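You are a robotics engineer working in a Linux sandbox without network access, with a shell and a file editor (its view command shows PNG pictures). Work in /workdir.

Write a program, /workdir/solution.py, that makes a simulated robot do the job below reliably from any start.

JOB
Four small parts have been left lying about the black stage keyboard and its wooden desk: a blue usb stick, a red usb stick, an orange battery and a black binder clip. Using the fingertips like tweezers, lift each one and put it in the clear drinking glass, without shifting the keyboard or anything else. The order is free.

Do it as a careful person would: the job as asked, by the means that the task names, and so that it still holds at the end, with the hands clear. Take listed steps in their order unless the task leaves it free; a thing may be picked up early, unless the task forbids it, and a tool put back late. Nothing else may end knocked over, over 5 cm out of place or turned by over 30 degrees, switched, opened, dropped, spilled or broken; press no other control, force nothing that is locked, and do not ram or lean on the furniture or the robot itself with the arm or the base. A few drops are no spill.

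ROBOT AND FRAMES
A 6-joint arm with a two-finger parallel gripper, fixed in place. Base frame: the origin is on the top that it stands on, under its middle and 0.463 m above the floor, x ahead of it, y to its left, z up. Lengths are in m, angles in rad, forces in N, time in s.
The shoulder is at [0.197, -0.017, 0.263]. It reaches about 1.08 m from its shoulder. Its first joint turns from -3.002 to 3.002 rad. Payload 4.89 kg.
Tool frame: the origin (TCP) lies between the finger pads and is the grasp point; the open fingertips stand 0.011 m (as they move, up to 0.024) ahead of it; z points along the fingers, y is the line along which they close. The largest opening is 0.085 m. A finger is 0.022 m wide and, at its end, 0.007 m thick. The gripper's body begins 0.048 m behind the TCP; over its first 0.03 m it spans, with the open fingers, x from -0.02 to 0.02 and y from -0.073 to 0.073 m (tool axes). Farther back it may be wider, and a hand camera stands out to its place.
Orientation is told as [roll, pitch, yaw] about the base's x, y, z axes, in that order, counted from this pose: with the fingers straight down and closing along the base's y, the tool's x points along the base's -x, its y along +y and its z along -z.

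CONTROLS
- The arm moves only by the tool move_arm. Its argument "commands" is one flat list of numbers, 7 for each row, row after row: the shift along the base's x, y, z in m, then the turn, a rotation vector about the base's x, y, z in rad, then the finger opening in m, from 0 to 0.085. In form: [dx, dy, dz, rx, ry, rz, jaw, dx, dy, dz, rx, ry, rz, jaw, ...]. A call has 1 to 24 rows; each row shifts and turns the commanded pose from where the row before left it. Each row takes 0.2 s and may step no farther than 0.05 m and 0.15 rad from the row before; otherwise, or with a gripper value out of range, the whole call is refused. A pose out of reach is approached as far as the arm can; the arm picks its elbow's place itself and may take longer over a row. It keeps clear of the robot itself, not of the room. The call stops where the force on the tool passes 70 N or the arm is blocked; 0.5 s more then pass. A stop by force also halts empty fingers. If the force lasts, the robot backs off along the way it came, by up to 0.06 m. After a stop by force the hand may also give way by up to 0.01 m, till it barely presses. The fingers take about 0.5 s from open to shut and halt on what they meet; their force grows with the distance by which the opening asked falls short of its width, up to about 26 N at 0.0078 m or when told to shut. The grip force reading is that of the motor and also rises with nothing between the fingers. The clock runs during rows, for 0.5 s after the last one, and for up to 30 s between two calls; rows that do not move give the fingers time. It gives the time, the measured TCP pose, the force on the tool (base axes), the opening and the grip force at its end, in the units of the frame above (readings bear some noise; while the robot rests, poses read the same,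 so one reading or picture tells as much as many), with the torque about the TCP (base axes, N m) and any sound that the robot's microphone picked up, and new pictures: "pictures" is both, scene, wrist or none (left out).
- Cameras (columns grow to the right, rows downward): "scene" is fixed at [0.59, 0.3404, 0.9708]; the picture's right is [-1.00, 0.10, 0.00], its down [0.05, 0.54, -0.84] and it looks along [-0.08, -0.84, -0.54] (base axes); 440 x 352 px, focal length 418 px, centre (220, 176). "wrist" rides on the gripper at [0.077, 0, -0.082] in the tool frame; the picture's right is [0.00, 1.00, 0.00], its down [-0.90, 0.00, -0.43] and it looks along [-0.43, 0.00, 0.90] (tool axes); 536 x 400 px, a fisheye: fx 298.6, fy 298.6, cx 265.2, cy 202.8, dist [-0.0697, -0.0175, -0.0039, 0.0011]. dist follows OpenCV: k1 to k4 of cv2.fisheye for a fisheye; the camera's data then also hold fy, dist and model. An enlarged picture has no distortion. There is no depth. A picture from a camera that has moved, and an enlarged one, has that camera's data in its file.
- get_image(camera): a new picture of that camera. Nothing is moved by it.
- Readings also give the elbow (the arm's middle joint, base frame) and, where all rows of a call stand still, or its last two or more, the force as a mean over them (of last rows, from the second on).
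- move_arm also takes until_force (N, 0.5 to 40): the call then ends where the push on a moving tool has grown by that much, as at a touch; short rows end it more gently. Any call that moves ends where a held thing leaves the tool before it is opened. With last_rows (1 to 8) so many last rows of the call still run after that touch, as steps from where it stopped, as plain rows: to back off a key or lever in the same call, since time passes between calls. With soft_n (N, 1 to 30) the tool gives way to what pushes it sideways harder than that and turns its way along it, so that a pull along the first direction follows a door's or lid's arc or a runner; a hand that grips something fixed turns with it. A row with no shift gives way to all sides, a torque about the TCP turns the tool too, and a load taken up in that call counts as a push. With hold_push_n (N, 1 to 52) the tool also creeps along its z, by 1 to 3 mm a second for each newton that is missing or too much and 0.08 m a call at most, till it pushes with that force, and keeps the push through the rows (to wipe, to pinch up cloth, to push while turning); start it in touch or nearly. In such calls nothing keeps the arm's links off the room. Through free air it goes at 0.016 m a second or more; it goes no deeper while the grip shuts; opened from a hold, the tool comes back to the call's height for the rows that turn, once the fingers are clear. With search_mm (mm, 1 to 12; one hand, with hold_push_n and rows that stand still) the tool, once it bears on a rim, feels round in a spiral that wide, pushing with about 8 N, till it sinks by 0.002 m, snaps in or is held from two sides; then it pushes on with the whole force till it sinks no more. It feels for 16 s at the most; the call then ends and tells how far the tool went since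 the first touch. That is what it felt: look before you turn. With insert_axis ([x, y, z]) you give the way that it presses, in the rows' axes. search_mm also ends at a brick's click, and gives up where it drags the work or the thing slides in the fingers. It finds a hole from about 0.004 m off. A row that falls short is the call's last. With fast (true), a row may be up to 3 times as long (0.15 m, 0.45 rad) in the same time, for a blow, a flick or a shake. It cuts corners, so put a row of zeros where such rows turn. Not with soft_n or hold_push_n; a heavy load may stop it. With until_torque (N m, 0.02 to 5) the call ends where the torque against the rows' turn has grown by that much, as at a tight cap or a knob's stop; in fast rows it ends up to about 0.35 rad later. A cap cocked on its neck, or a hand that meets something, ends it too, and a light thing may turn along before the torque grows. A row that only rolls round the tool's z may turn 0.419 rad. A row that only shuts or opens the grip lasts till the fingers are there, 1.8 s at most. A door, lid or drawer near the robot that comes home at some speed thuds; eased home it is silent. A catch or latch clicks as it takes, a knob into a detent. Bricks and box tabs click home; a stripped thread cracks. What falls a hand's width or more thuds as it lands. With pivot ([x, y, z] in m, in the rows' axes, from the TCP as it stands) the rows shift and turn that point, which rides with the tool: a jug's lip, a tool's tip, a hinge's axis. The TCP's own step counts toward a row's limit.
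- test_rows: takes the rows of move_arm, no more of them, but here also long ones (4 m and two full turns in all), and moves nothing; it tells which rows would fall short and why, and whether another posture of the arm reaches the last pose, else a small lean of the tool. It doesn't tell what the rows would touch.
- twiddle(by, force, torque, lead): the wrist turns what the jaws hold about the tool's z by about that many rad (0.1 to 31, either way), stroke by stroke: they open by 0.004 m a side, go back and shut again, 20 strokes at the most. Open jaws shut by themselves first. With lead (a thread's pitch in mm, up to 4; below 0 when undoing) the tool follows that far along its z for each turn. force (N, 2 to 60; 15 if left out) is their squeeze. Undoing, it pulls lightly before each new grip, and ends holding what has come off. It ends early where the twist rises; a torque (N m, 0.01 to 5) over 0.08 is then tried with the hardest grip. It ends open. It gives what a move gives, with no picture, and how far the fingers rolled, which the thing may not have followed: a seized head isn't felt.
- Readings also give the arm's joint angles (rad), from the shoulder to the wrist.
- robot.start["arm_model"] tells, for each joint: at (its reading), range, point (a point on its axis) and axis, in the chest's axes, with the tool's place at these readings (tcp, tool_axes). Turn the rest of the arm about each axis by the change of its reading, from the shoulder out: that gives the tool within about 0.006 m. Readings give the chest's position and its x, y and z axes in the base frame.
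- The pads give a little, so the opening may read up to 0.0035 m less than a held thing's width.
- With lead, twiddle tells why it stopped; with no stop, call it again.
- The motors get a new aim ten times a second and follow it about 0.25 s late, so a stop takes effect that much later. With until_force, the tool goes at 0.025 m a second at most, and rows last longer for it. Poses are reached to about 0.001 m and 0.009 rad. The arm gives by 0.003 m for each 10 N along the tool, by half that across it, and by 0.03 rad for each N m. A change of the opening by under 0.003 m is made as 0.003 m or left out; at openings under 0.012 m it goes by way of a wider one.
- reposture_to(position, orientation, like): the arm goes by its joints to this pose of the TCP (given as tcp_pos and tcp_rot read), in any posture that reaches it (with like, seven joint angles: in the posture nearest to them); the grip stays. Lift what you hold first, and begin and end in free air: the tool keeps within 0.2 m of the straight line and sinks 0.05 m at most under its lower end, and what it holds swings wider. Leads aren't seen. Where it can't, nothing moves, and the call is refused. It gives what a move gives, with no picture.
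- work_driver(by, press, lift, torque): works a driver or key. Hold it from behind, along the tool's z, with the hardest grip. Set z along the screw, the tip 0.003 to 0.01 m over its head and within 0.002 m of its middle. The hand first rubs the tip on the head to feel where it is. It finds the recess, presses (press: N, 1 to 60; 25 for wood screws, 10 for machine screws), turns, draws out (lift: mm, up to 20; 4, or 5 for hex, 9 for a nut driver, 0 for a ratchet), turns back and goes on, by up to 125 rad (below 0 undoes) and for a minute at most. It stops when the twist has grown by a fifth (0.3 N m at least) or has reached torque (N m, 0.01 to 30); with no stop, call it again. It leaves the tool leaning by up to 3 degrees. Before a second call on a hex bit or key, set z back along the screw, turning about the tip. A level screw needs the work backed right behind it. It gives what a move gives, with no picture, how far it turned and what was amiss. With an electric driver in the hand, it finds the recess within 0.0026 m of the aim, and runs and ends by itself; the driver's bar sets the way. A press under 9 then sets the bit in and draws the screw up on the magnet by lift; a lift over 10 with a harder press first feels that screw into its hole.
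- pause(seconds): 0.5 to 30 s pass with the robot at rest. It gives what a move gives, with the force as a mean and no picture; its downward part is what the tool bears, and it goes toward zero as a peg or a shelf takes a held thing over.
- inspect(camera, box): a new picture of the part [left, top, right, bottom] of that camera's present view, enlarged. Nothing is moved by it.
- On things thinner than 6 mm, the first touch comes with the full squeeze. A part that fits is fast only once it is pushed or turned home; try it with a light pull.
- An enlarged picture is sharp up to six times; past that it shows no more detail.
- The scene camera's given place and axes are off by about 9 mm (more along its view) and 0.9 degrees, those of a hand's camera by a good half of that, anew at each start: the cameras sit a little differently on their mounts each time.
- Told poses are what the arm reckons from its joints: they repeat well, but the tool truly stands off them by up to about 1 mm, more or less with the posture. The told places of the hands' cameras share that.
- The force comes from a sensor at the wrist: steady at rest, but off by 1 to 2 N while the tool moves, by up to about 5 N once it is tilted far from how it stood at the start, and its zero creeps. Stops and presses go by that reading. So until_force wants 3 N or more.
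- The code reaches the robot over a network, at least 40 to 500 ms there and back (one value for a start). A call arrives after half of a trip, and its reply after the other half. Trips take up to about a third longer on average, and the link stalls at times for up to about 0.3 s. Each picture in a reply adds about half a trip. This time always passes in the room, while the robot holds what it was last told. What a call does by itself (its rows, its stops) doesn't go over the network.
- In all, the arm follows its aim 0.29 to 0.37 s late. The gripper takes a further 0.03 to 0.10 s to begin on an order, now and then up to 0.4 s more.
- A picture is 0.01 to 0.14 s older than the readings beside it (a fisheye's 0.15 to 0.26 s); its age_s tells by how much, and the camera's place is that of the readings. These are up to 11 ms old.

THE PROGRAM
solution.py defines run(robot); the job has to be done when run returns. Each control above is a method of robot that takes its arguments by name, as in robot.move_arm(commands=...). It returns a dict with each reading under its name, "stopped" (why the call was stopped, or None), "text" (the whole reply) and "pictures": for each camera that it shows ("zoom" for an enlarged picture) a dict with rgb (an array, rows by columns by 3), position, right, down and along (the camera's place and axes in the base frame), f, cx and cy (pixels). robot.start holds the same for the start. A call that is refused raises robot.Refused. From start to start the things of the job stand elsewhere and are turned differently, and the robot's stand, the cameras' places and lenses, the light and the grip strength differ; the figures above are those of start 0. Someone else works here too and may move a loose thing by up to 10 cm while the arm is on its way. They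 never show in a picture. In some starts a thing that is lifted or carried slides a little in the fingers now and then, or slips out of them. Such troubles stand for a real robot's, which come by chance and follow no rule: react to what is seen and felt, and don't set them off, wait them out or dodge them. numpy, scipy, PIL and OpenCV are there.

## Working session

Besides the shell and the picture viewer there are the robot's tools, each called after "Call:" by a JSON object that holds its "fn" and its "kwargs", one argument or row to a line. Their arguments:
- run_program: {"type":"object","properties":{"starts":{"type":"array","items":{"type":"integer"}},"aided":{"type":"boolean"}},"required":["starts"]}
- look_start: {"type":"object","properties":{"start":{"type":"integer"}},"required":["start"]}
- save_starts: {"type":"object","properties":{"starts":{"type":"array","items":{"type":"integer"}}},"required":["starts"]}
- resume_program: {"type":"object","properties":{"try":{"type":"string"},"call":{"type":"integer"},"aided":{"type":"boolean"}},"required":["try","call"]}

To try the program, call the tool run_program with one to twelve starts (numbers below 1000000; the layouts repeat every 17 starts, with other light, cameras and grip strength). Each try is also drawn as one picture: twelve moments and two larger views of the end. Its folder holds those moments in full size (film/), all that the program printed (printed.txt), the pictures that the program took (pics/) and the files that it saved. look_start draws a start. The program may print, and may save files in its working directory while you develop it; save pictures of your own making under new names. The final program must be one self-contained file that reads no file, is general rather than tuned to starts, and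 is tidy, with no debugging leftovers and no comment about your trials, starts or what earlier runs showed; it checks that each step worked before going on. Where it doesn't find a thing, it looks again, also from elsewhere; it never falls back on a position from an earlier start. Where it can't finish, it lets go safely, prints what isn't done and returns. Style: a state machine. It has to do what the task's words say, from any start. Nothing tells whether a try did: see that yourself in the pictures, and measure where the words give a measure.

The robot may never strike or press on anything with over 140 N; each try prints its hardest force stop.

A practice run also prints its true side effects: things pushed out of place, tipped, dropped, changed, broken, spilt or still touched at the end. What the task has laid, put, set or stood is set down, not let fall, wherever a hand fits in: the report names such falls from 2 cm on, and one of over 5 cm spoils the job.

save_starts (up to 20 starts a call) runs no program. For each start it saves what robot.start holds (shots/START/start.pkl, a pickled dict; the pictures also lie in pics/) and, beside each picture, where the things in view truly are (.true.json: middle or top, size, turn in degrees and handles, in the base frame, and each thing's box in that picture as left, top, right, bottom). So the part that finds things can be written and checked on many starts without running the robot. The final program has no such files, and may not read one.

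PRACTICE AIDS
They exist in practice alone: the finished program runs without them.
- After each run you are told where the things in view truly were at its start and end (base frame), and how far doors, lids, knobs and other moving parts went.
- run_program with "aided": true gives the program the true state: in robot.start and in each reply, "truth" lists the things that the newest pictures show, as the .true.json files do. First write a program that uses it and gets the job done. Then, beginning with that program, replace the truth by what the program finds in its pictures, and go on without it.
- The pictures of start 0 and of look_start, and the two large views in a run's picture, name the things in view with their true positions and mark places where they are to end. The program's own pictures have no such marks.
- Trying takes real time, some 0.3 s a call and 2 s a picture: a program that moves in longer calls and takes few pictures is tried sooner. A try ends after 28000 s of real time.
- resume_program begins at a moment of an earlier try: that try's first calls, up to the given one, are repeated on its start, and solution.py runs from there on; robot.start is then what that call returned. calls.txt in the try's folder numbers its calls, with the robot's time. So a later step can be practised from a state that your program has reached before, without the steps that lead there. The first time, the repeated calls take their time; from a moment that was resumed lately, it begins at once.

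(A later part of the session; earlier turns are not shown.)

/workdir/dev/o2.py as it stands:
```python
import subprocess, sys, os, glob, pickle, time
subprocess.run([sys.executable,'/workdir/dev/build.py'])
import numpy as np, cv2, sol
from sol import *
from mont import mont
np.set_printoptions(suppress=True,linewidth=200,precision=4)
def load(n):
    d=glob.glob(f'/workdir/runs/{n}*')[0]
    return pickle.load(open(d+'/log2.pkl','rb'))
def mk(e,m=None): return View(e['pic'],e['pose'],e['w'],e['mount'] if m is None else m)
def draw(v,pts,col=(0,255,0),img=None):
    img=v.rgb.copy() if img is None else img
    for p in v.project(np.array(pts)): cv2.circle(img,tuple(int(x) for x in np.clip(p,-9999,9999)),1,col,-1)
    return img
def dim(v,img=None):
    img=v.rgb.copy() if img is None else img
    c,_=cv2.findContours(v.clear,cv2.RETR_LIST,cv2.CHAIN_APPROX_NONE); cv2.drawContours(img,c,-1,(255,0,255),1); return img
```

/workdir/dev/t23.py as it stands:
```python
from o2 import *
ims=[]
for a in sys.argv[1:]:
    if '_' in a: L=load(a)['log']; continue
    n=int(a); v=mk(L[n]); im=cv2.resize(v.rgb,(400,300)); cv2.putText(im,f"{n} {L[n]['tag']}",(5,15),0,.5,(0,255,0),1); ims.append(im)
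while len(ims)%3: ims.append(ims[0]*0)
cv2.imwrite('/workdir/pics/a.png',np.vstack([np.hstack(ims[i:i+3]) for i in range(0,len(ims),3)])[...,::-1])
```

Call:
{"fn": "run_program", "kwargs": {
  "starts": [100,101,102,103,104,105,106,107],
  "aided": true
}}

```text
start 100: the program ran to its end; ended at 850 s after 480 calls; force stops 0; side effects: none; picture: runs/027_start100/film.png
truly, at the start (base frame, m): usb stick middle [0.673, -0.275, 0.419], turned 135.0 degrees; drinking glass middle [0.499, -0.39, 0.345], turned -14.0 degrees; usb stick middle [0.79, -0.194, 0.401], turned 131.0 degrees; rechargeable battery middle [0.438, -0.651, 0.309], turned 135.0 degrees; binder clip middle [0.291, -0.536, 0.31], turned -101.0 degrees; keyboard power switch middle [0.605, -0.293, 0.424], turned to 11.0 degrees (shut -11.0, open 11.0); channel seven treble knob middle [0.617, -0.496, 0.559], turned to 135.0 degrees (shut 0.0, open 270.0); channel seven bass knob middle [0.638, -0.477, 0.552], turned to 195.0 degrees (shut 0.0, open 270.0); channel seven pan knob middle [0.658, -0.458, 0.544], turned to 135.0 degrees (shut 0.0, open 270.0)
truly, at the end (base frame, m): usb stick middle [0.576, -0.373, 0.311], turned 146.0 degrees; drinking glass middle [0.538, -0.345, 0.345], turned -22.0 degrees; usb stick middle [0.526, -0.346, 0.323], turned 80.0 degrees; rechargeable battery middle [0.548, -0.357, 0.317], turned -139.0 degrees; binder clip middle [0.528, -0.343, 0.318], turned 148.0 degrees; keyboard power switch middle [0.605, -0.293, 0.424], turned to 11.0 degrees (shut -11.0, open 11.0); channel seven treble knob middle [0.617, -0.496, 0.559], turned to 135.0 degrees (shut 0.0, open 270.0); channel seven bass knob middle [0.638,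 -0.477, 0.552], turned to 195.0 degrees (shut 0.0, open 270.0); channel seven pan knob middle [0.658, -0.458, 0.544], turned to 135.0 degrees (shut 0.0, open 270.0); channel seven fader middle [0.676, -0.442, 0.536], slid to 0.06 (shut 0.0, open 0.06); channel six treble knob middle [0.636, -0.516, 0.559], turned to 165.0 degrees (shut 0.0, open 270.0); channel six bass knob middle [0.656, -0.497, 0.552], turned to 225.0 degrees (shut 0.0, open 270.0); channel six pan knob middle [0.677, -0.478, 0.544], turned to 135.0 degrees (shut 0.0, open 270.0); channel six fader middle [0.694, -0.462, 0.536], slid to 0.06 (shut 0.0, open 0.06); channel five treble knob middle [0.654, -0.536, 0.559], turned to 195.0 degrees (shut 0.0, open 270.0); channel five bass knob middle [0.675, -0.517, 0.552], turned to 135.0 degrees (shut 0.0, open 270.0)
truly, parts that move: keyboard power switch turns from -11 (shut) to 11 (open) degrees: 11 at the start, 11 to 11 on the way, 11 at the end; channel seven treble knob turns from 0 (shut) to 270 (open) degrees: 135 at the start, 135 to 135 on the way, 135 at the end; channel seven bass knob turns from 0 (shut) to 270 (open) degrees: 195 at the start, 195 to 195 on the way, 195 at the end; channel seven pan knob turns from 0 (shut) to 270 (open) degrees: 135 at the start, 135 to 135 on the way, 135 at the end; channel six treble knob turns from 0 (shut) to 270 (open) degrees: 165 at the start, 165 to 165 on the way, 165 at the end; channel six bass knob turns from 0 (shut) to 270 (open) degrees: 225 at the start, 225 to 225 on the way, 225 at the end; channel seven fader slides from 0 (shut) to 60 (open) mm: 60 at the start, 60 to 60 on the way, 60 at the end; channel five treble knob turns from 0 (shut) to 270 (open) degrees: 195 at the start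, 195 to 195 on the way, 195 at the end
carry: the binder clip slipped out of the fingers
carry: the binder clip slipped out of the fingers
carry: the battery slipped out of the fingers
carry: the battery slipped out of the fingers
carry: the blue USB stick slipped out of the fingers
aim: no room for the hand at the blue USB stick
aim: no room for the hand at the blue USB stick
aim: no room for the hand at the blue USB stick
carry: the red USB stick slipped out of the fingers
carry: the red USB stick slipped out of the fingers
pinch: the fingers didn't close on the red USB stick as they should
aim: no room for the hand at the blue USB stick
aim: no room for the hand at the blue USB stick
aim: no room for the hand at the blue USB stick
aim: no room for the hand at the blue USB stick
aim: no room for the hand at the blue USB stick
aim: no room for the hand at the blue USB stick
binder clip: in the glass
battery: in the glass
blue USB stick: UNSURE, let go over the glass but not seen since
red USB stick: in the glass

start 101: the program ran to its end; ended at 939 s after 596 calls; force stops 0; side effects: mixer tipped; mixer stand was pushed out of place; picture: runs/027_start101/film.png
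truly, at the start (base frame, m): usb stick middle [0.673, -0.275, 0.419], turned 135.0 degrees; drinking glass middle [0.491, -0.429, 0.345], turned -28.0 degrees; usb stick middle [0.79, -0.194, 0.401], turned 131.0 degrees; rechargeable battery middle [0.438, -0.651, 0.309], turned 135.0 degrees; binder clip middle [0.35, -0.506, 0.31], turned -6.0 degrees; white master button middle [0.592, -0.473, 0.552], slid to -0.0 (shut 0.0, open 0.002); highest c key middle [0.727, -0.194, 0.384], turned to -0.0 degrees (shut 0.0, open 2.0)
truly, at the end (base frame, m): usb stick middle [0.503, -0.433, 0.314], turned 179.0 degrees; drinking glass middle [0.491, -0.428, 0.345], turned -28.0 degrees; usb stick middle [0.477, -0.436, 0.324], turned 10.0 degrees; rechargeable battery middle [0.484, -0.417, 0.323], turned -163.0 degrees; binder clip middle [0.432, -0.453, 0.318], turned 79.0 degrees; keyboard power switch middle [0.605, -0.293, 0.424], turned to 11.0 degrees (shut -11.0, open 11.0); channel seven pan knob middle [0.746, -0.372, 0.534], turned to 135.0 degrees (shut 0.0, open 270.0); channel five treble knob middle [0.751, -0.44, 0.575], turned to 195.0 degrees (shut 0.0, open 270.0); channel four treble knob middle [0.77, -0.46, 0.575], turned to 225.0 degrees (shut 0.0, open 270.0); fader controller stand middle [0.714, -0.509, 0.459], turned 134.0 degrees; very high a sharp key middle [0.731, -0.235, 0.396], turned to -0.0 degrees (shut 0.0, open 3.0); fader controller middle [0.799, -0.415, 0.501], turned 132.0 degrees; very high g sharp key middle [0.75, -0.253, 0.396], turned to -0.0 degrees (shut 0.0, open 3.0); highest c key middle [0.727, -0.194, 0.384], turned to -0.0 degrees (shut 0.0, open 2.0); very high f sharp key middle [0.769, -0.272, 0.396],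 turned to -0.0 degrees (shut 0.0, open 3.0); very high b key middle [0.748, -0.202, 0.384], turned to -0.0 degrees (shut 0.0, open 2.0)
truly, parts that move: white master button slides from 0 (shut) to 2 (open) mm: -0 at the start, -0 to -0 on the way, -0 at the end; highest c key turns from 0 (shut) to 2 (open) degrees: -0 at the start, -0 to -0 on the way, -0 at the end; very high a sharp key turns from 0 (shut) to 3 (open) degrees: -0 at the start, -0 to -0 on the way, -0 at the end; channel seven fader slides from 0 (shut) to 60 (open) mm: 60 at the start, 59.9 to 60 on the way, 59.9 at the end; channel seven pan knob turns from 0 (shut) to 270 (open) degrees: 135 at the start, 135 to 135 on the way, 135 at the end; very high b key turns from 0 (shut) to 2 (open) degrees: -0 at the start, -0 to -0 on the way, -0 at the end; very high g sharp key turns from 0 (shut) to 3 (open) degrees: -0 at the start, -0 to -0 on the way, -0 at the end; channel seven bass knob turns from 0 (shut) to 270 (open) degrees: 195 at the start, 195 to 195 on the way, 195 at the end
carry: the binder clip slipped out of the fingers
aim: the binder clip isn't where it was thought to be
aim: the binder clip isn't where it was thought to be
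aim: no room for the hand at the binder clip
carry: the battery slipped out of the fingers
approach: something is in the way of the hand
approach: something is in the way of the hand
approach: something is in the way of the hand
carry: the blue USB stick slipped out of the fingers
carry: the blue USB stick slipped out of the fingers
carry: the red USB stick slipped out of the fingers
approach: something is in the way of the fingers
approach: something is in the way of the fingers
carry: the red USB stick slipped out of the fingers
aim: the binder clip isn't where it was thought to be
aim: the binder clip isn't where it was thought to be
aim: the binder clip isn't where it was thought to be
aim: the binder clip isn't where it was thought to be
carry: the battery slipped out of the fingers
approach: something is in the way of the hand
approach: something is in the way of the fingers
pinch: the fingers didn't close on the red USB stick as they should
aim: the binder clip isn't where it was thought to be
aim: the binder clip isn't where it was thought to be
aim: the binder clip isn't where it was thought to be
aim: the binder clip isn't where it was thought to be
aim: the binder clip isn't where it was thought to be
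binder clip: in the glass
battery: in the glass
blue USB stick: in the glass
red USB stick: in the glass

start 102: the program ran to its end; ended at 587 s after 283 calls; force stops 0; side effects: none; picture: runs/027_start102/film.png
truly, at the start (base frame, m): usb stick middle [0.673, -0.275, 0.419], turned 135.0 degrees; drinking glass middle [0.47, -0.462, 0.345], turned -117.0 degrees; usb stick middle [0.79, -0.194, 0.401], turned 131.0 degrees; rechargeable battery middle [0.438, -0.651, 0.309], turned 135.0 degrees; binder clip middle [0.367, -0.528, 0.31], turned -91.0 degrees
truly, at the end (base frame, m): usb stick middle [0.47, -0.45, 0.326], turned 73.0 degrees; drinking glass middle [0.47, -0.462, 0.345], turned -117.0 degrees; usb stick middle [0.487, -0.462, 0.334], turned -167.0 degrees; rechargeable battery middle [0.481, -0.464, 0.324], turned -139.0 degrees; binder clip middle [0.469, -0.465, 0.318], turned -62.0 degrees; channel seven treble knob middle [0.617, -0.496, 0.559], turned to 135.0 degrees (shut 0.0, open 270.0); channel seven bass knob middle [0.638, -0.477, 0.552], turned to 195.0 degrees (shut 0.0, open 270.0); channel six treble knob middle [0.636, -0.516, 0.559], turned to 165.0 degrees (shut 0.0, open 270.0); channel seven pan knob middle [0.658, -0.458, 0.544], turned to 135.0 degrees (shut 0.0, open 270.0); keyboard power switch middle [0.605, -0.293, 0.424], turned to 11.0 degrees (shut -11.0, open 11.0); channel six bass knob middle [0.656, -0.497, 0.552], turned to 225.0 degrees (shut 0.0, open 270.0); channel seven fader middle [0.676, -0.442, 0.536], slid to 0.06 (shut 0.0, open 0.06); channel six pan knob middle [0.677, -0.478, 0.544], turned to 135.0 degrees (shut 0.0, open 270.0); channel five treble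 knob middle [0.654, -0.536, 0.559], turned to 195.0 degrees (shut 0.0, open 270.0); controller record button middle [0.694, -0.379, 0.515], slid to -0.0 (shut 0.0, open 0.002); channel five bass knob middle [0.675, -0.517, 0.552], turned to 135.0 degrees (shut 0.0, open 270.0)
truly, parts that move: highest c key turns from 0 (shut) to 2 (open) degrees: -0 at the start, -0 to -0 on the way, -0 at the end; keyboard power switch turns from -11 (shut) to 11 (open) degrees: 11 at the start, 11 to 11 on the way, 11 at the end; very high b key turns from 0 (shut) to 2 (open) degrees: -0 at the start, -0 to -0 on the way, -0 at the end; very high a sharp key turns from 0 (shut) to 3 (open) degrees: -0 at the start, -0 to -0 on the way, -0 at the end; white master button slides from 0 (shut) to 2 (open) mm: -0 at the start, -0 to -0 on the way, -0 at the end; channel seven treble knob turns from 0 (shut) to 270 (open) degrees: 135 at the start, 135 to 135 on the way, 135 at the end; channel six treble knob turns from 0 (shut) to 270 (open) degrees: 165 at the start, 165 to 165 on the way, 165 at the end; channel seven bass knob turns from 0 (shut) to 270 (open) degrees: 195 at the start, 195 to 195 on the way, 195 at the end
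carry: the binder clip slipped out of the fingers
carry: the binder clip slipped out of the fingers
carry: the battery slipped out of the fingers
carry: the battery slipped out of the fingers
carry: the blue USB stick slipped out of the fingers
carry: the blue USB stick slipped out of the fingers
carry: the red USB stick slipped out of the fingers
binder clip: in the glass
battery: in the glass
blue USB stick: in the glass
red USB stick: in the glass

start 103: the program ran to its end; ended at 879 s after 523 calls; force stops 0; side effects: none; picture: runs/027_start103/film.png
truly, at the start (base frame, m): usb stick middle [0.673, -0.275, 0.419], turned 135.0 degrees; drinking glass middle [0.455, -0.429, 0.345], turned -51.0 degrees; usb stick middle [0.79, -0.194, 0.401], turned 131.0 degrees; rechargeable battery middle [0.438, -0.651, 0.309], turned 135.0 degrees; binder clip middle [0.327, -0.491, 0.31], turned -22.0 degrees
truly, at the end (base frame, m): usb stick middle [0.452, -0.41, 0.319], turned -57.0 degrees; drinking glass middle [0.455, -0.429, 0.345], turned -51.0 degrees; usb stick middle [0.467, -0.44, 0.319], turned -54.0 degrees; rechargeable battery middle [0.459, -0.429, 0.317], turned -149.0 degrees; binder clip middle [0.493, -0.554, 0.327], turned -26.0 degrees; white master button middle [0.592, -0.473, 0.552], slid to -0.0 (shut 0.0, open 0.002); channel seven treble knob middle [0.617, -0.496, 0.559], turned to 135.0 degrees (shut 0.0, open 270.0); channel seven bass knob middle [0.638, -0.477, 0.552], turned to 195.0 degrees (shut 0.0, open 270.0); controller play button middle [0.665, -0.407, 0.526], slid to -0.0 (shut 0.0, open 0.002); keyboard power switch middle [0.605, -0.293, 0.424], turned to 11.0 degrees (shut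 -11.0, open 11.0); channel seven pan knob middle [0.658, -0.458, 0.544], turned to 135.0 degrees (shut 0.0, open 270.0); channel six treble knob middle [0.636, -0.516, 0.559], turned to 165.0 degrees (shut 0.0, open 270.0); channel six bass knob middle [0.656, -0.497, 0.552], turned to 225.0 degrees (shut 0.0, open 270.0); channel seven fader middle [0.676, -0.442, 0.536], slid to 0.06 (shut 0.0, open 0.06); channel six pan knob middle [0.677, -0.478, 0.544], turned to 135.0 degrees (shut 0.0, open 270.0); controller record button middle [0.694, -0.379, 0.515], slid to -0.0 (shut 0.0, open 0.002)
truly, parts that move: highest c key turns from 0 (shut) to 2 (open) degrees: -0 at the start, -0 to -0 on the way, -0 at the end; keyboard power switch turns from -11 (shut) to 11 (open) degrees: 11 at the start, 11 to 11 on the way, 11 at the end; very high b key turns from 0 (shut) to 2 (open) degrees: -0 at the start, -0 to -0 on the way, -0 at the end; very high a sharp key turns from 0 (shut) to 3 (open) degrees: -0 at the start, -0 to -0 on the way, -0 at the end; white master button slides from 0 (shut) to 2 (open) mm: -0 at the start, -0 to -0 on the way, -0 at the end; channel seven treble knob turns from 0 (shut) to 270 (open) degrees: 135 at the start, 135 to 135 on the way, 135 at the end; channel six treble knob turns from 0 (shut) to 270 (open) degrees: 165 at the start, 165 to 165 on the way, 165 at the end; channel seven bass knob turns from 0 (shut) to 270 (open) degrees: 195 at the start, 195 to 195 on the way, 195 at the end
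carry: the binder clip slipped out of the fingers
aim: the binder clip isn't where it was thought to be
aim: the binder clip isn't where it was thought to be
aim: no room for the hand at the binder clip
carry: the battery slipped out of the fingers
carry: the battery slipped out of the fingers
carry: the blue USB stick slipped out of the fingers
carry: the blue USB stick slipped out of the fingers
carry: the red USB stick slipped out of the fingers
carry: the red USB stick slipped out of the fingers
pinch: the fingers didn't close on the red USB stick as they should
insert: the glass isn't seen around the fingers
aim: the binder clip isn't where it was thought to be
aim: the binder clip isn't where it was thought to be
aim: the binder clip isn't where it was thought to be
aim: the binder clip isn't where it was thought to be
aim: the binder clip isn't where it was thought to be
binder clip: UNSURE, let go over the glass but not seen since
battery: in the glass
blue USB stick: in the glass
red USB stick: in the glass

start 104: the program ran to its end; ended at 861 s after 420 calls; force stops 0; side effects: none; picture: runs/027_start104/film.png
truly, at the start (base frame, m): usb stick middle [0.673, -0.275, 0.419], turned 135.0 degrees; drinking glass middle [0.528, -0.385, 0.345], turned 15.0 degrees; usb stick middle [0.79, -0.194, 0.401], turned 131.0 degrees; rechargeable battery middle [0.438, -0.651, 0.309], turned 135.0 degrees; binder clip middle [0.349, -0.469, 0.31], turned 137.0 degrees
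truly, at the end (base frame, m): usb stick middle [0.585, -0.367, 0.306], turned 175.0 degrees; drinking glass middle [0.528, -0.385, 0.345], turned 15.0 degrees; usb stick middle [0.531, -0.39, 0.326], turned 154.0 degrees; rechargeable battery middle [0.54, -0.383, 0.317], turned -79.0 degrees; binder clip middle [0.52, -0.393, 0.312], turned 30.0 degrees; white master button middle [0.593, -0.473, 0.552], slid to -0.0 (shut 0.0, open 0.002); keyboard power switch middle [0.605, -0.293, 0.424], turned to 11.0 degrees (shut -11.0, open 11.0); channel seven treble knob middle [0.617, -0.496, 0.559], turned to 135.0 degrees (shut 0.0, open 270.0); channel seven bass knob middle [0.638, -0.477, 0.552], turned to 195.0 degrees (shut 0.0, open 270.0); channel six treble knob middle [0.636, -0.516, 0.559], turned to 165.0 degrees (shut 0.0, open 270.0); channel five treble knob middle [0.654, -0.536, 0.559], turned to 195.0 degrees (shut 0.0, open 270.0); channel four treble knob middle [0.673, -0.556, 0.559], turned to 225.0 degrees (shut 0.0, open 270.0); fader controller middle [0.722, -0.49, 0.519], turned 133.0 degrees; fader controller stand middle [0.664, -0.56, 0.421], turned 135.0 degrees; channel three treble knob middle [0.692, -0.576, 0.559], turned to 135.0 degrees (shut 0.0, open 270.0); very high a sharp key middle [0.731, -0.235, 0.396], turned to -0.0 degrees (shut 0.0, open 3.0)
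truly, parts that move: channel seven treble knob turns from 0 (shut) to 270 (open) degrees: 135 at the start, 135 to 135 on the way, 135 at the end; channel six treble knob turns from 0 (shut) to 270 (open) degrees: 165 at the start, 165 to 165 on the way, 165 at the end; channel six bass knob turns from 0 (shut) to 270 (open) degrees: 225 at the start, 225 to 225 on the way, 225 at the end; channel five treble knob turns from 0 (shut) to 270 (open) degrees: 195 at the start, 195 to 195 on the way, 195 at the end; channel four treble knob turns from 0 (shut) to 270 (open) degrees: 225 at the start, 225 to 225 on the way, 225 at the end; channel three treble knob turns from 0 (shut) to 270 (open) degrees: 135 at the start, 135 to 135 on the way, 135 at the end; channel three bass knob turns from 0 (shut) to 270 (open) degrees: 195 at the start, 195 to 195 on the way, 195 at the end; channel two treble knob turns from 0 (shut) to 270 (open) degrees: 165 at the start, 165 to 165 on the way, 165 at the end
carry: the binder clip slipped out of the fingers
carry: the binder clip slipped out of the fingers
carry: the battery slipped out of the fingers
carry: the battery slipped out of the fingers
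carry: the battery slipped out of the fingers
carry: the blue USB stick slipped out of the fingers
carry: the blue USB stick slipped out of the fingers
aim: no room for the hand at the blue USB stick
aim: no room for the hand at the blue USB stick
carry: the red USB stick slipped out of the fingers
carry: the red USB stick slipped out of the fingers
aim: no room for the hand at the blue USB stick
aim: no room for the hand at the blue USB stick
aim: no room for the hand at the blue USB stick
aim: no room for the hand at the blue USB stick
aim: no room for the hand at the blue USB stick
binder clip: in the glass
battery: in the glass
blue USB stick: in the glass
red USB stick: in the glass

start 105: the program ran to its end; ended at 436 s after 240 calls; force stops 0; side effects: none; picture: runs/027_start105/film.png
truly, at the start (base frame, m): usb stick middle [0.637, -0.31, 0.419], turned 135.0 degrees; drinking glass middle [0.419, -0.426, 0.345], turned -141.0 degrees; usb stick middle [0.754, -0.229, 0.401], turned 131.0 degrees; rechargeable battery middle [0.403, -0.686, 0.309], turned 135.0 degrees; binder clip middle [0.287, -0.569, 0.31], turned -152.0 degrees; keyboard power switch middle [0.57, -0.328, 0.424], turned to 11.0 degrees (shut -11.0, open 11.0); channel seven treble knob middle [0.582, -0.531, 0.559], turned to 135.0 degrees (shut 0.0, open 270.0); channel seven bass knob middle [0.602, -0.512, 0.552], turned to 195.0 degrees (shut 0.0, open 270.0); channel seven pan knob middle [0.623, -0.493, 0.544], turned to 135.0 degrees (shut 0.0, open 270.0); channel seven fader middle [0.64, -0.477, 0.536], slid to 0.06 (shut 0.0, open 0.06)
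truly, at the end (base frame, m): usb stick middle [0.428, -0.417, 0.326], turned -172.0 degrees; drinking glass middle [0.42, -0.426, 0.345], turned -141.0 degrees; usb stick middle [0.413, -0.407, 0.337], turned 133.0 degrees; rechargeable battery middle [0.436, -0.432, 0.319], turned -106.0 degrees; binder clip middle [0.416, -0.421, 0.318], turned -52.0 degrees; channel seven treble knob middle [0.582, -0.531, 0.559], turned to 135.0 degrees (shut 0.0, open 270.0); channel seven bass knob middle [0.602, -0.512, 0.552], turned to 195.0 degrees (shut 0.0, open 270.0); keyboard power switch middle [0.57, -0.328, 0.424], turned to 11.0 degrees (shut -11.0, open 11.0); channel seven pan knob middle [0.623, -0.493, 0.544], turned to 135.0 degrees (shut 0.0, open 270.0); channel six treble knob middle [0.6, -0.551, 0.559], turned to 165.0 degrees (shut 0.0, open 270.0); channel seven fader middle [0.64, -0.477, 0.536], slid to 0.06 (shut 0.0, open 0.06); channel six bass knob middle [0.621, -0.532, 0.552], turned to 225.0 degrees (shut 0.0, open 270.0); channel five treble knob middle [0.619, -0.571, 0.559], turned to 195.0 degrees (shut 0.0, open 270.0); channel six fader middle [0.659, -0.497, 0.536], slid to 0.06 (shut 0.0, open 0.06); channel five bass knob middle [0.64, -0.552, 0.552], turned to 135.0 degrees (shut 0.0, open 270.0); channel five pan knob middle [0.66, -0.533, 0.544], turned to 135.0 degrees (shut 0.0, open 270.0)
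truly, parts that move: keyboard power switch turns from -11 (shut) to 11 (open) degrees: 11 at the start, 11 to 11 on the way, 11 at the end; channel seven treble knob turns from 0 (shut) to 270 (open) degrees: 135 at the start, 135 to 135 on the way, 135 at the end; channel seven bass knob turns from 0 (shut) to 270 (open) degrees: 195 at the start, 195 to 195 on the way, 195 at the end; channel seven pan knob turns from 0 (shut) to 270 (open) degrees: 135 at the start, 135 to 135 on the way, 135 at the end; channel seven fader slides from 0 (shut) to 60 (open) mm: 60 at the start, 60 to 60 on the way, 60 at the end; channel six bass knob turns from 0 (shut) to 270 (open) degrees: 225 at the start, 225 to 225 on the way, 225 at the end; channel six fader slides from 0 (shut) to 60 (open) mm: 60 at the start, 60 to 60 on the way, 60 at the end; channel six treble knob turns from 0 (shut) to 270 (open) degrees: 165 at the start, 165 to 165 on the way, 165 at the end
carry: the binder clip slipped out of the fingers
carry: the binder clip slipped out of the fingers
carry: the battery slipped out of the fingers
carry: the blue USB stick slipped out of the fingers
carry: the blue USB stick slipped out of the fingers
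carry: the red USB stick slipped out of the fingers
carry: the red USB stick slipped out of the fingers
binder clip: in the glass
battery: in the glass
blue USB stick: in the glass
red USB stick: in the glass

start 106: the program ran to its end; ended at 825 s after 468 calls; force stops 0; side effects: none; picture: runs/027_start106/film.png
truly, at the start (base frame, m): usb stick middle [0.673, -0.275, 0.419], turned 135.0 degrees; drinking glass middle [0.504, -0.347, 0.345], turned 132.0 degrees; usb stick middle [0.79, -0.194, 0.401], turned 131.0 degrees; rechargeable battery middle [0.438, -0.651, 0.309], turned 135.0 degrees; binder clip middle [0.353, -0.489, 0.31], turned 135.0 degrees; keyboard power switch middle [0.605, -0.293, 0.424], turned to 11.0 degrees (shut -11.0, open 11.0); white master button middle [0.592, -0.473, 0.552], slid to -0.0 (shut 0.0, open 0.002); controller record button middle [0.694, -0.379, 0.515], slid to -0.0 (shut 0.0, open 0.002); channel seven pan knob middle [0.658, -0.458, 0.544], turned to 135.0 degrees (shut 0.0, open 270.0); channel seven bass knob middle [0.638, -0.477, 0.552], turned to 195.0 degrees (shut 0.0, open 270.0); channel seven fader middle [0.676, -0.442, 0.536], slid to 0.06 (shut 0.0, open 0.06); channel seven treble knob middle [0.617, -0.496, 0.559], turned to 135.0 degrees (shut 0.0, open 270.0); channel seven mute button middle [0.737, -0.384, 0.507], slid to -0.0 (shut 0.0, open 0.002); channel six pan knob middle [0.677, -0.478, 0.544], turned to 135.0 degrees (shut 0.0, open 270.0); channel six bass knob middle [0.656, -0.497, 0.552], turned to 225.0 degrees (shut 0.0, open 270.0); channel six fader middle [0.694, -0.462, 0.536], slid to 0.06 (shut 0.0, open 0.06)
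truly, at the end (base frame, m): usb stick middle [0.487, -0.343, 0.331], turned 156.0 degrees; drinking glass middle [0.503, -0.346, 0.345], turned 132.0 degrees; usb stick middle [0.509, -0.369, 0.33], turned 137.0 degrees; rechargeable battery middle [0.494, -0.352, 0.322], turned 162.0 degrees; binder clip middle [0.509, -0.347, 0.318], turned 165.0 degrees; keyboard power switch middle [0.605, -0.293, 0.424], turned to 11.0 degrees (shut -11.0, open 11.0); channel seven treble knob middle [0.626, -0.499, 0.559], turned to 135.0 degrees (shut 0.0, open 270.0); channel seven bass knob middle [0.647, -0.48, 0.551], turned to 195.0 degrees (shut 0.0, open 270.0); channel seven pan knob middle [0.669, -0.462, 0.544], turned to 135.0 degrees (shut 0.0, open 270.0); channel seven fader middle [0.687, -0.447, 0.536], slid to 0.06 (shut 0.0, open 0.06); channel six treble knob middle [0.644, -0.519, 0.559], turned to 165.0 degrees (shut 0.0, open 270.0); channel six bass knob middle [0.665, -0.501, 0.551], turned to 225.0 degrees (shut 0.0, open 270.0); channel six pan knob middle [0.687, -0.483, 0.544], turned to 135.0 degrees (shut 0.0, open 270.0); channel six fader middle [0.705, -0.467, 0.536], slid to 0.06 (shut 0.0, open 0.06); channel five treble knob middle [0.662, -0.54, 0.559], turned to 195.0 degrees (shut 0.0, open 270.0); channel five bass knob middle [0.683, -0.522, 0.551], turned to 135.0 degrees (shut 0.0, open 270.0)
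truly, parts that move: keyboard power switch turns from -11 (shut) to 11 (open) degrees: 11 at the start, 11 to 11 on the way, 11 at the end; white master button slides from 0 (shut) to 2 (open) mm: -0 at the start, -0 to -0 on the way, -0 at the end; controller record button slides from 0 (shut) to 2 (open) mm: -0 at the start, -0 to -0 on the way, -0 at the end; channel seven pan knob turns from 0 (shut) to 270 (open) degrees: 135 at the start, 135 to 135 on the way, 135 at the end; channel seven bass knob turns from 0 (shut) to 270 (open) degrees: 195 at the start, 195 to 195 on the way, 195 at the end; channel seven fader slides from 0 (shut) to 60 (open) mm: 60 at the start, 60 to 60 on the way, 60 at the end; channel seven treble knob turns from 0 (shut) to 270 (open) degrees: 135 at the start, 135 to 135 on the way, 135 at the end; channel seven mute button slides from 0 (shut) to 2 (open) mm: -0 at the start, -0 to -0 on the way, -0 at the end
approach: the binder clip has been moved
carry: the binder clip slipped out of the fingers
carry: the binder clip slipped out of the fingers
carry: the battery slipped out of the fingers
carry: the battery slipped out of the fingers
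carry: the blue USB stick slipped out of the fingers
pinch: the fingers didn't close on the blue USB stick as they should
pinch: the fingers didn't close on the blue USB stick as they should
pinch: the fingers didn't close on the blue USB stick as they should
carry: the red USB stick slipped out of the fingers
carry: the red USB stick slipped out of the fingers
pinch: the fingers didn't close on the blue USB stick as they should
approach: something is in the way of the fingers
carry: the blue USB stick slipped out of the fingers
binder clip: in the glass
battery: in the glass
blue USB stick: in the glass
red USB stick: in the glass

start 107: the program ran to its end; ended at 792 s after 471 calls; force stops 0; side effects: stick on the floor; picture: runs/027_start107/film.png
truly, at the start (base frame, m): usb stick middle [0.673, -0.346, 0.419], turned 135.0 degrees; drinking glass middle [0.489, -0.473, 0.345], turned -143.0 degrees; usb stick middle [0.79, -0.264, 0.401], turned 131.0 degrees; rechargeable battery middle [0.438, -0.721, 0.309], turned 135.0 degrees; binder clip middle [0.322, -0.62, 0.31], turned 103.0 degrees; keyboard power switch middle [0.605, -0.363, 0.424], turned to 11.0 degrees (shut -11.0, open 11.0); white master button middle [0.592, -0.544, 0.552], slid to -0.0 (shut 0.0, open 0.002); controller play button middle [0.665, -0.477, 0.526], slid to -0.0 (shut 0.0, open 0.002); channel seven treble knob middle [0.617, -0.566, 0.559], turned to 135.0 degrees (shut 0.0, open 270.0); channel seven bass knob middle [0.638, -0.547, 0.552], turned to 195.0 degrees (shut 0.0, open 270.0); controller stop button middle [0.68, -0.463, 0.52], slid to -0.0 (shut 0.0, open 0.002); channel seven pan knob middle [0.658, -0.528, 0.544], turned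 to 135.0 degrees (shut 0.0, open 270.0); controller record button middle [0.694, -0.45, 0.515], slid to -0.0 (shut 0.0, open 0.002); channel seven fader middle [0.676, -0.512, 0.536], slid to 0.06 (shut 0.0, open 0.06); channel six treble knob middle [0.636, -0.587, 0.559], turned to 165.0 degrees (shut 0.0, open 270.0)
truly, at the end (base frame, m): drinking glass middle [0.507, -0.536, 0.345], turned -146.0 degrees; usb stick middle [0.497, -0.535, 0.327], turned -37.0 degrees; rechargeable battery middle [0.498, -0.521, 0.323], turned -150.0 degrees; binder clip middle [0.505, -0.53, 0.318], turned 37.0 degrees; white master button middle [0.592, -0.544, 0.552], slid to -0.0 (shut 0.0, open 0.002); keyboard power switch middle [0.605, -0.363, 0.424], turned to 11.0 degrees (shut -11.0, open 11.0); channel seven treble knob middle [0.617, -0.566, 0.559], turned to 135.0 degrees (shut 0.0, open 270.0); channel seven bass knob middle [0.638, -0.547, 0.552], turned to 195.0 degrees (shut 0.0, open 270.0); controller play button middle [0.665, -0.477, 0.526], slid to -0.0 (shut 0.0, open 0.002); channel seven pan knob middle [0.658, -0.528, 0.544], turned to 135.0 degrees (shut 0.0, open 270.0); controller stop button middle [0.68, -0.463, 0.52], slid to -0.0 (shut 0.0, open 0.002); channel six treble knob middle [0.636, -0.587, 0.559], turned to 165.0 degrees (shut 0.0, open 270.0); channel seven fader middle [0.676, -0.512, 0.536], slid to 0.06 (shut 0.0, open 0.06); channel six bass knob middle [0.656, -0.568, 0.552], turned to 225.0 degrees (shut 0.0, open 270.0); controller record button middle [0.694, -0.45, 0.515], slid to -0.0 (shut 0.0, open 0.002); channel six pan knob middle [0.677, -0.549, 0.544], turned to 135.0 degrees (shut 0.0, open 270.0)
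truly, parts that move: keyboard power switch turns from -11 (shut) to 11 (open) degrees: 11 at the start, 11 to 11 on the way, 11 at the end; white master button slides from 0 (shut) to 2 (open) mm: -0 at the start, -0 to -0 on the way, -0 at the end; controller play button slides from 0 (shut) to 2 (open) mm: -0 at the start, -0 to -0 on the way, -0 at the end; channel seven treble knob turns from 0 (shut) to 270 (open) degrees: 135 at the start, 135 to 135 on the way, 135 at the end; channel seven bass knob turns from 0 (shut) to 270 (open) degrees: 195 at the start, 195 to 195 on the way, 195 at the end; controller stop button slides from 0 (shut) to 2 (open) mm: -0 at the start, -0 to -0 on the way, -0 at the end; channel seven pan knob turns from 0 (shut) to 270 (open) degrees: 135 at the start, 135 to 135 on the way, 135 at the end; controller record button slides from 0 (shut) to 2 (open) mm: -0 at the start, -0 to -0 on the way, -0 at the end
carry: the binder clip slipped out of the fingers
carry: the binder clip slipped out of the fingers
carry: the battery slipped out of the fingers
carry: the battery slipped out of the fingers
carry: the blue USB stick slipped out of the fingers
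aim: the blue USB stick isn't where it was thought to be
aim: the blue USB stick isn't where it was thought to be
aim: the blue USB stick isn't where it was thought to be
carry: the red USB stick slipped out of the fingers
approach: the red USB stick has been moved
carry: the red USB stick slipped out of the fingers
aim: the blue USB stick isn't where it was thought to be
aim: the blue USB stick isn't where it was thought to be
binder clip: in the glass
battery: in the glass
blue USB stick: UNSURE, let go over the glass but not seen since
red USB stick: in the glass
```

```bash
cd /workdir/dev; python story.py 027_start101 027_start106 027_start103 027_start104; grep -n "heard\|stopped\|in the way" ../runs/027_start101/trace.txt | cut -c1-150 | grep -v "as much as was asked" | head -40
```

```text
027_start101 
   BIN: P(0.35,-0.51,0.33 l0.0) drop s1 s1 <isnt where it was thought to c75> s2 <isnt where it was thought to c89> s2 <no room for hand at c97> 
   BAT: P(0.44,-0.65,0.33 l0.0) drop s1 s1 P(0.44,-0.51,0.33 l0.1) <something is in way of hand c132> P(0.44,-0.51,0.33 l0.1) <something is in way of hand c145> P(0.43,-0.51,0.33 l0.6) <something is in way of hand c157> 
   BLU: P(0.67,-0.27,0.44 l0.1) drop s1 s1 P(0.66,-0.32,0.44 l0.3 w54/68) setdown P(0.49,-0.60,0.33 l0.1) drop s1 s1 P(0.52,-0.64,0.33 l0.0 w18/53) <click, click c245> OK 
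   RED: P(0.79,-0.20,0.42 l0.0) drop s1 s1 P(0.71,-0.28,0.44 l0.3) <something is in way of finge c294> P(0.72,-0.28,0.44 l0.4) <something is in way of finge c310> P(0.72,-0.27,0.44 l0.7) drop s1 
   BIN: <isnt where it was thought to c341> s1 <isnt where it was thought to c353> s3 s1 <isnt where it was thought to c373> <isnt where it was thought to c381> 
   BAT: P(0.43,-0.51,0.33 l0.6) drop s1 s1 P(0.42,-0.50,0.33 l0.1) OK s1 
   RED: s1 P(0.73,-0.26,0.43 l0.2 w18/32) <click c457> <click c458> <something is in way of hand c458> <click, click c460> P(0.72,-0.26,0.43 l0.1 w08/22) <something is in way of finge c474> P(0.72,-0.26,0.44 l0.2 w08/22) <fingers didnt close on  as t c492> P(0.72,-0.26,0.44 l0.4 w08/22) OK s1 
   BIN: <isnt where it was thought to c536> s1 <isnt where it was thought to c547> s1 <isnt where it was thought to c558> s2 <isnt where it was thought to c572> <isnt where it was thought to c581> s4 OK
027_start103 
   BIN: P(0.32,-0.50,0.33 l0.0) drop s1 s3 <isnt where it was thought to c81> s1 <isnt where it was thought to c93> s2 <no room for hand at c103> 
   BAT: P(0.44,-0.65,0.33 l0.0) drop s1 s1 P(0.45,-0.63,0.33 l0.0) drop s1 s1 P(0.45,-0.61,0.33 l0.0) OK 
   BLU: P(0.67,-0.27,0.44 l0.1) drop s1 s1 P(0.59,-0.53,0.33 l0.6 w18/32) drop s1 s1 P(0.47,-0.49,0.34 l0.3 w00/00) DRAG P(0.48,-0.49,0.33 l0.1 w18/41) OK 
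   RED: P(0.79,-0.20,0.42 l0.0) drop s1 s1 P(0.72,-0.27,0.44 l0.2) drop s1 s1 P(0.69,-0.28,0.45 l0.3 w18/32) <fingers didnt close on  as t c331> P(0.69,-0.28,0.44 l0.2 w18/32) <glass isnt seen around finge c355> setdown s1 
   BIN: <isnt where it was thought to c374> s5 s2 <isnt where it was thought to c404> s5 <isnt where it was thought to c427> <isnt where it was thought to c436> 
   RED: P(0.39,-0.59,0.33 l0.0) OK s4 
   BIN: <isnt where it was thought to c480> s1 s12
027_start104 
   BIN: P(0.35,-0.46,0.33 l0.0) drop s1 s1 P(0.44,-0.43,0.33 l0.0) drop s1 OK 
   BAT: P(0.44,-0.65,0.33 l0.0) drop s1 s1 P(0.45,-0.59,0.33 l0.0) drop s1 s1 P(0.44,-0.56,0.33 l0.1) <SLIP c154> s1 s1 P(0.45,-0.54,0.33 l0.0) OK 
   BLU: P(0.67,-0.27,0.44 l0.1) drop s1 s1 P(0.68,-0.29,0.45 l0.4) drop s1 s1 <no room for hand at c236> s1 <no room for hand at c241> 
   RED: P(0.79,-0.20,0.42 l0.0) drop s1 s1 P(0.79,-0.17,0.42 l0.0) drop s1 s1 P(0.72,-0.22,0.43 l0.0 w08/22) OK s1 
   BLU: <no room for hand at c319> s2 <no room for hand at c327> s11 s2 <no room for hand at c368> s1 <no room for hand at c373> s3 <no room for hand at c384> s10 OK
027_start106 
   BIN: P(0.36,-0.48,0.33 l0.0) <has been moved c55> s1 s1 P(0.29,-0.54,0.33 l0.0) drop s1 s1 P(0.31,-0.53,0.33 l0.0) drop s1 s1 P(0.43,-0.50,0.33 l0.0) OK 
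   BAT: P(0.44,-0.65,0.33 l0.0) drop s1 s1 P(0.46,-0.60,0.33 l0.0) drop s1 s1 P(0.47,-0.54,0.33 l0.0) OK 
   BLU: P(0.67,-0.27,0.44 l0.1) drop s1 s1 P(0.60,-0.38,0.33 l1.0 w18/41) <fingers didnt close on  as t c256> P(0.61,-0.39,0.33 l0.8 w18/32) <fingers didnt close on  as t c276> P(0.62,-0.39,0.33 l0.9) <fingers didnt close on  as t c302> 
   RED: P(0.79,-0.20,0.42 l0.0) drop s1 s1 P(0.61,-0.32,0.45 l0.1) drop s1 OK 
   BLU: P(0.62,-0.39,0.33 l0.9 w18/33) <fingers didnt close on  as t c372> P(0.63,-0.39,0.33 l0.9 w18/32) <something is in way of finge c396> P(0.62,-0.40,0.33 l1.0 w00/00) DRAG P(0.51,-0.45,0.33 l0.3) drop s1 s1 P(0.48,-0.42,0.33 l0.3) OK
39:[126.1 c60 r294]    !! heard: thud
121:[209.8 c114 r413]    !! heard: thud
151:[235.0 c132 r441]    EXC Setback('something is in the way of the hand')
169:[255.8 c145 r464]    EXC Setback('something is in the way of the hand')
187:[273.1 c157 r482]    EXC Setback('something is in the way of the hand')
273:[375.3 c222 r607]    !! heard: thud
306:[408.1 c245 r654]    !! heard: click, click
373:[487.4 c294 r752]    EXC Setback('something is in the way of the fingers')
394:[510.1 c310 r779]    EXC Setback('something is in the way of the fingers')
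515:[652.7 c399 r972]    !! heard: thud
594:[735.2 c457 r1094]    !! heard: click
596:[737.0 c458 r1096]    !! heard: click
599:[738.1 c458 r1096]    EXC Setback('something is in the way of the hand')
603:[739.5 c460 r1103]    !! heard: click, click
623:[759.6 c474 r1133]    EXC Setback('something is in the way of the fingers')
```

```bash
cd /workdir/dev; sed -n 272,318p ../runs/027_start101/trace.txt | cut -c1-230; sed -n 240,247p ../runs/027_start101/calls.txt | cut -c1-200
```

```text
[375.3 c221 r605]    plan_route  [ 0.4512 -0.5529  0.4305 -0.0128 -0.1476 -2.4011] [ 0.4574 -0.499   0.4316 -0.0678 -0.1448 -2.4257] 0.8s
[375.3 c222 r607]    !! heard: thud
[375.3 c223 r608]    INJECT drop at [0.4514, -0.5525, 0.4296]
[379.5 c223 r608]    EXC Setback('the blue USB stick slipped out of the fingers')
[379.5 c223 r608] == recover blue USB stick [ 0.4514 -0.5525  0.4296 -0.0145 -0.15   -2.4037] w 0.0
[379.5 c223 r608]    plan_view  [ 0.4618 -0.4621  0.6044  0.      0.     -2.2918] 0.0s
[381.8 c225 r612]    find_rim [103] [ 0.4904 -0.429   0.3864] 0.5s
[381.8 c225 r612] == choose blue USB stick [ 0.4617 -0.4615  0.6042 -0.0003 -0.0064 -2.288 ] w 0.0
[381.8 c225 r612] == search blue USB stick [ 0.4617 -0.4615  0.6042 -0.0003 -0.0064 -2.288 ] w 0.0
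[381.8 c225 r612]    truth [('usb stick', [0.529, -0.643, 0.306], 91.0, 90), ('drinking ', [0.491, -0.428, 0.345], -28.0, 0), ('usb stick', [0.79, -0.194, 0.401], 131.0, 90)]
[381.8 c225 r612] == review blue USB stick [ 0.4617 -0.4615  0.6042 -0.0003 -0.0064 -2.288 ] w 0.0
[381.8 c225 r612]    plan_view  [ 0.4374 -0.4859  0.435   0.1768 -0.1768 -2.2937] 0.0s
[384.5 c227 r616]    find_rim [104] [ 0.4912 -0.4279  0.3864] 0.3s
[384.5 c228 r617]    spot [105] ([ 0.4584 -0.4146  0.3274] [ 0.  0. 24.] 0.03) 0.2s
[384.5 c228 r617] == search blue USB stick [ 0.4375 -0.4864  0.4352  0.1771 -0.1681 -2.2941] w 0.0
[384.5 c228 r617]    plan_view  [ 0.4163 -0.58    0.4896  0.      0.     -2.4602] 0.0s
[386.8 c230 r620]    find_rim [106] None 0.5s
[386.8 c231 r622]    spot [107] ([ 0.5273 -0.6437  0.3046] [ 0.  0. 12.] 0.30) ([ 0.4513 -0.3797  0.3046] [  0.   0. 120.] 0.07) ([ 0.5253 -0.4437  0.3046] [ 0.  0. 60.] 0.06) 0.2s
[386.8 c231 r622] == aim blue USB stick [ 0.4164 -0.58    0.4899 -0.0003 -0.0028 -2.455 ] w 0.0
[386.8 c231 r624]    plan_grasp  pinch [ 0.5169 -0.6459  0.3265  0.     -0.     -3.5822] aside [-0.0633  0.0299  0.    ] w 0.018 open 0.053 cost 1.7 pull None 1.8s
[392.2 c233 r628]    find_rim [108] None 0.3s
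[394.3 c236 r632]    find_rim [110] None 0.3s
[394.3 c237 r634]    spot [109] ([ 0.5297 -0.6429  0.3046] [0. 0. 0.] 0.44) 0.6s
[394.3 c237 r634]    spot [111] ([ 0.5281 -0.6421  0.3046] [ 0.  0. 12.] 0.34) 0.5s
[394.3 c237 r634]    measure [109, 111] ([ 0.5293 -0.6433  0.3054] [  -0.    -0.  -179.1] 0.95) 1.4s
[394.3 c237 r635]    plan_grasp  pinch [ 0.5189 -0.6435  0.3265  0.     -0.     -3.7754] aside [-0.0564  0.0415  0.    ] w 0.018 open 0.053 cost 1.6 pull None 0.9s
[397.7 c238 r637]    truth [('usb stick', [0.529, -0.643, 0.306], 91.0, 90), ('drinking ', [0.491, -0.428, 0.345], -28.0, 0), ('usb stick', [0.79, -0.194, 0.401], 131.0, 90)]
[397.7 c238 r637] == approach blue USB stick [ 0.5185 -0.644   0.4293 -0.0016  0.0012 -3.7682] w 0.0533
[401.7 c239 r639]    feel True err mm [-0.8 -0.1  0.6 -1.6  1.2 -0.8] z 0.3551 F [-0.8, -0.3, 0.9]
[401.7 c241 r641]    still_there  True 0.1s
[404.4 c242 r643]    feel True err mm [ 0.3  0.1 -0.2 -1.6  1.2 -0.8] z 0.3303 F [-0.6, 0.4, 0.0]
[404.4 c242 r643] == pinch blue USB stick [ 0.5192 -0.6434  0.3303 -0.0016  0.0012 -3.7762] w 0.0533
[406.3 c243 r644]    feel True err mm [-0.4 -0.2  0.3 11.  -1.9 -1.8] z 0.3268 F [-0.5, -0.6, 0.2]
[408.1 c244 r645]    grip 0.0 -> 0.018 F 32.9 [-0.7, -0.7, 0.3]
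[408.1 c245 r654]    !! heard: click, click
[410.8 c245 r654] == carry blue USB stick [ 0.5195 -0.6436  0.4298 -0.0028 -0.0004 -3.7712] w 0.018
[410.8 c245 r655]    plan_insertion  [ 0.4963 -0.4288  0.4335 -0.1039 -0.06   -1.5277] [ 0.4981 -0.4321  0.3716 -0.1039 -0.06   -1.5277] 0.7s
[410.8 c245 r656]    plan_route  [ 0.4314 -0.4843  0.4294 -0.1834 -0.132  -3.4639] [ 0.4383 -0.469   0.4327 -0.1642 -0.0293 -1.6003] 1.0s
[419.2 c248 r670]    find_rim [114] [ 0.4912 -0.4263  0.3864] 0.8s
[420.9 c249 r672] == insert blue USB stick [ 0.4957 -0.4271  0.4341 -0.1071 -0.0649 -1.5237] w 0.018
[426.2 c250 r677]    feel True err mm [-0.5 -1.2 -0.6 -7.1  5.  -5.4] z 0.371 F [-0.8, 0.1, 0.2]
[426.2 c251 r679]    rim_surrounds_hand  True 0.1s
[428.0 c252 r681]    grip 0.022 -> 0.022 F 0.0 [-0.6, -0.4, 0.4]
[430.0 c253 r682] == confirm blue USB stick [ 0.4962 -0.427   0.4335 -0.1072 -0.0629 -1.5238] w 0.022
[430.0 c253 r682]    plan_view  [ 0.4384 -0.4833  0.435   0.1768 -0.1768 -2.2898] 0.0s
[430.0 c253 r682]    plan_route  [ 0.4632 -0.4463  0.4435 -0.1789 -0.0627 -1.5445] [ 0.4493 -0.4633  0.4394  0.051  -0.1228 -2.0582] 0.3s
[433.4 c255 r685]    find_rim [116] [ 0.4912 -0.4298  0.3864] 0.3s
240 401.8 s get_image
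241 401.9 s inspect
242 404.4 s move_arm
243 406.3 s move_arm
244 408.1 s move_arm
245 410.8 s move_arm
246 415.8 s move_arm
247 419.2 s move_arm
```

View /workdir/runs/027_start101/film.png

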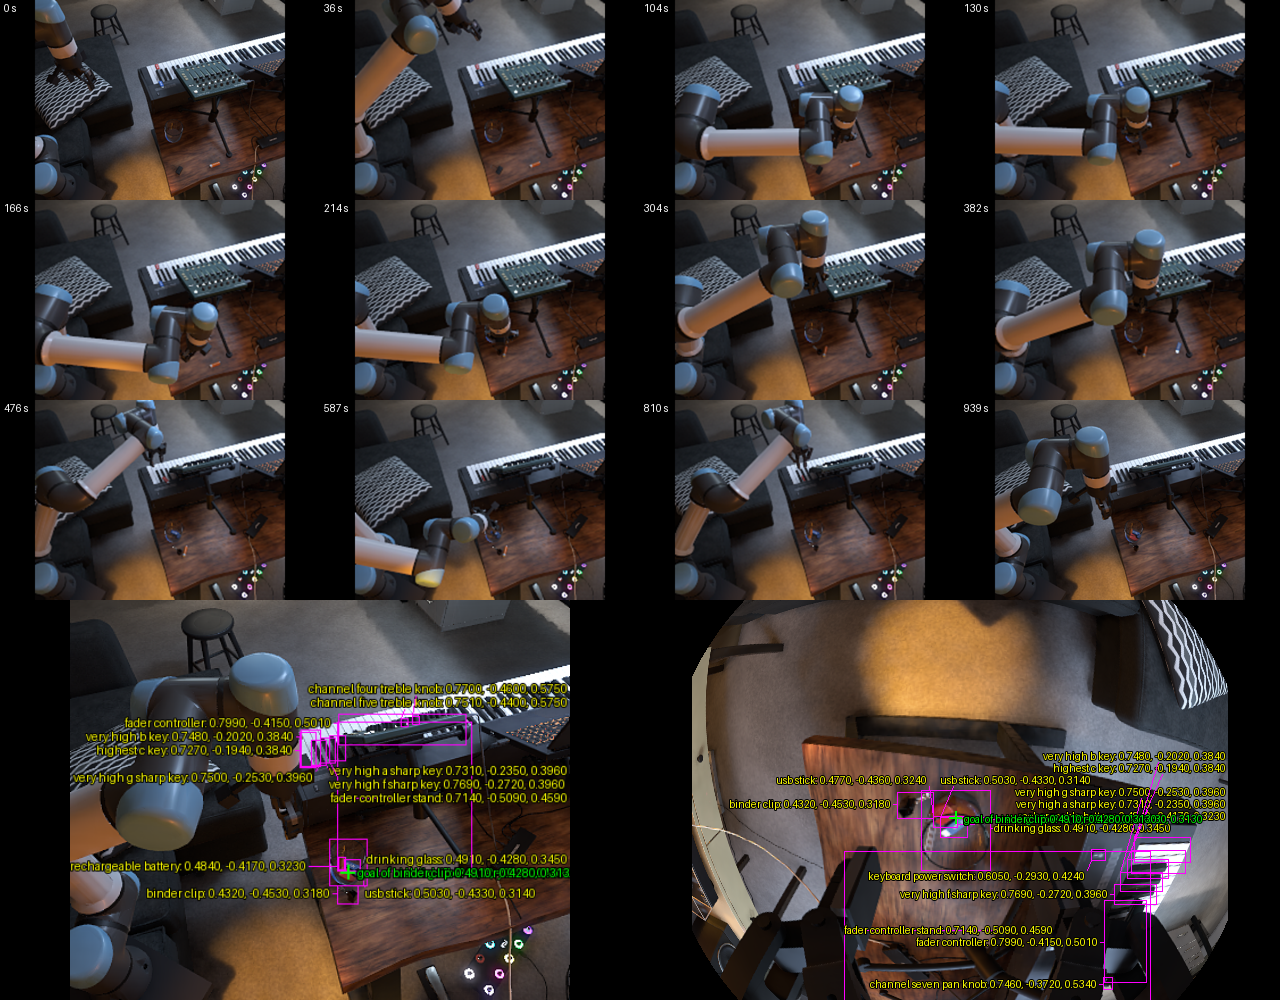

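```bash
cd /workdir/dev; python t23.py 027_start101 108 109 110 111 112 113
```

```text
(no output)
```

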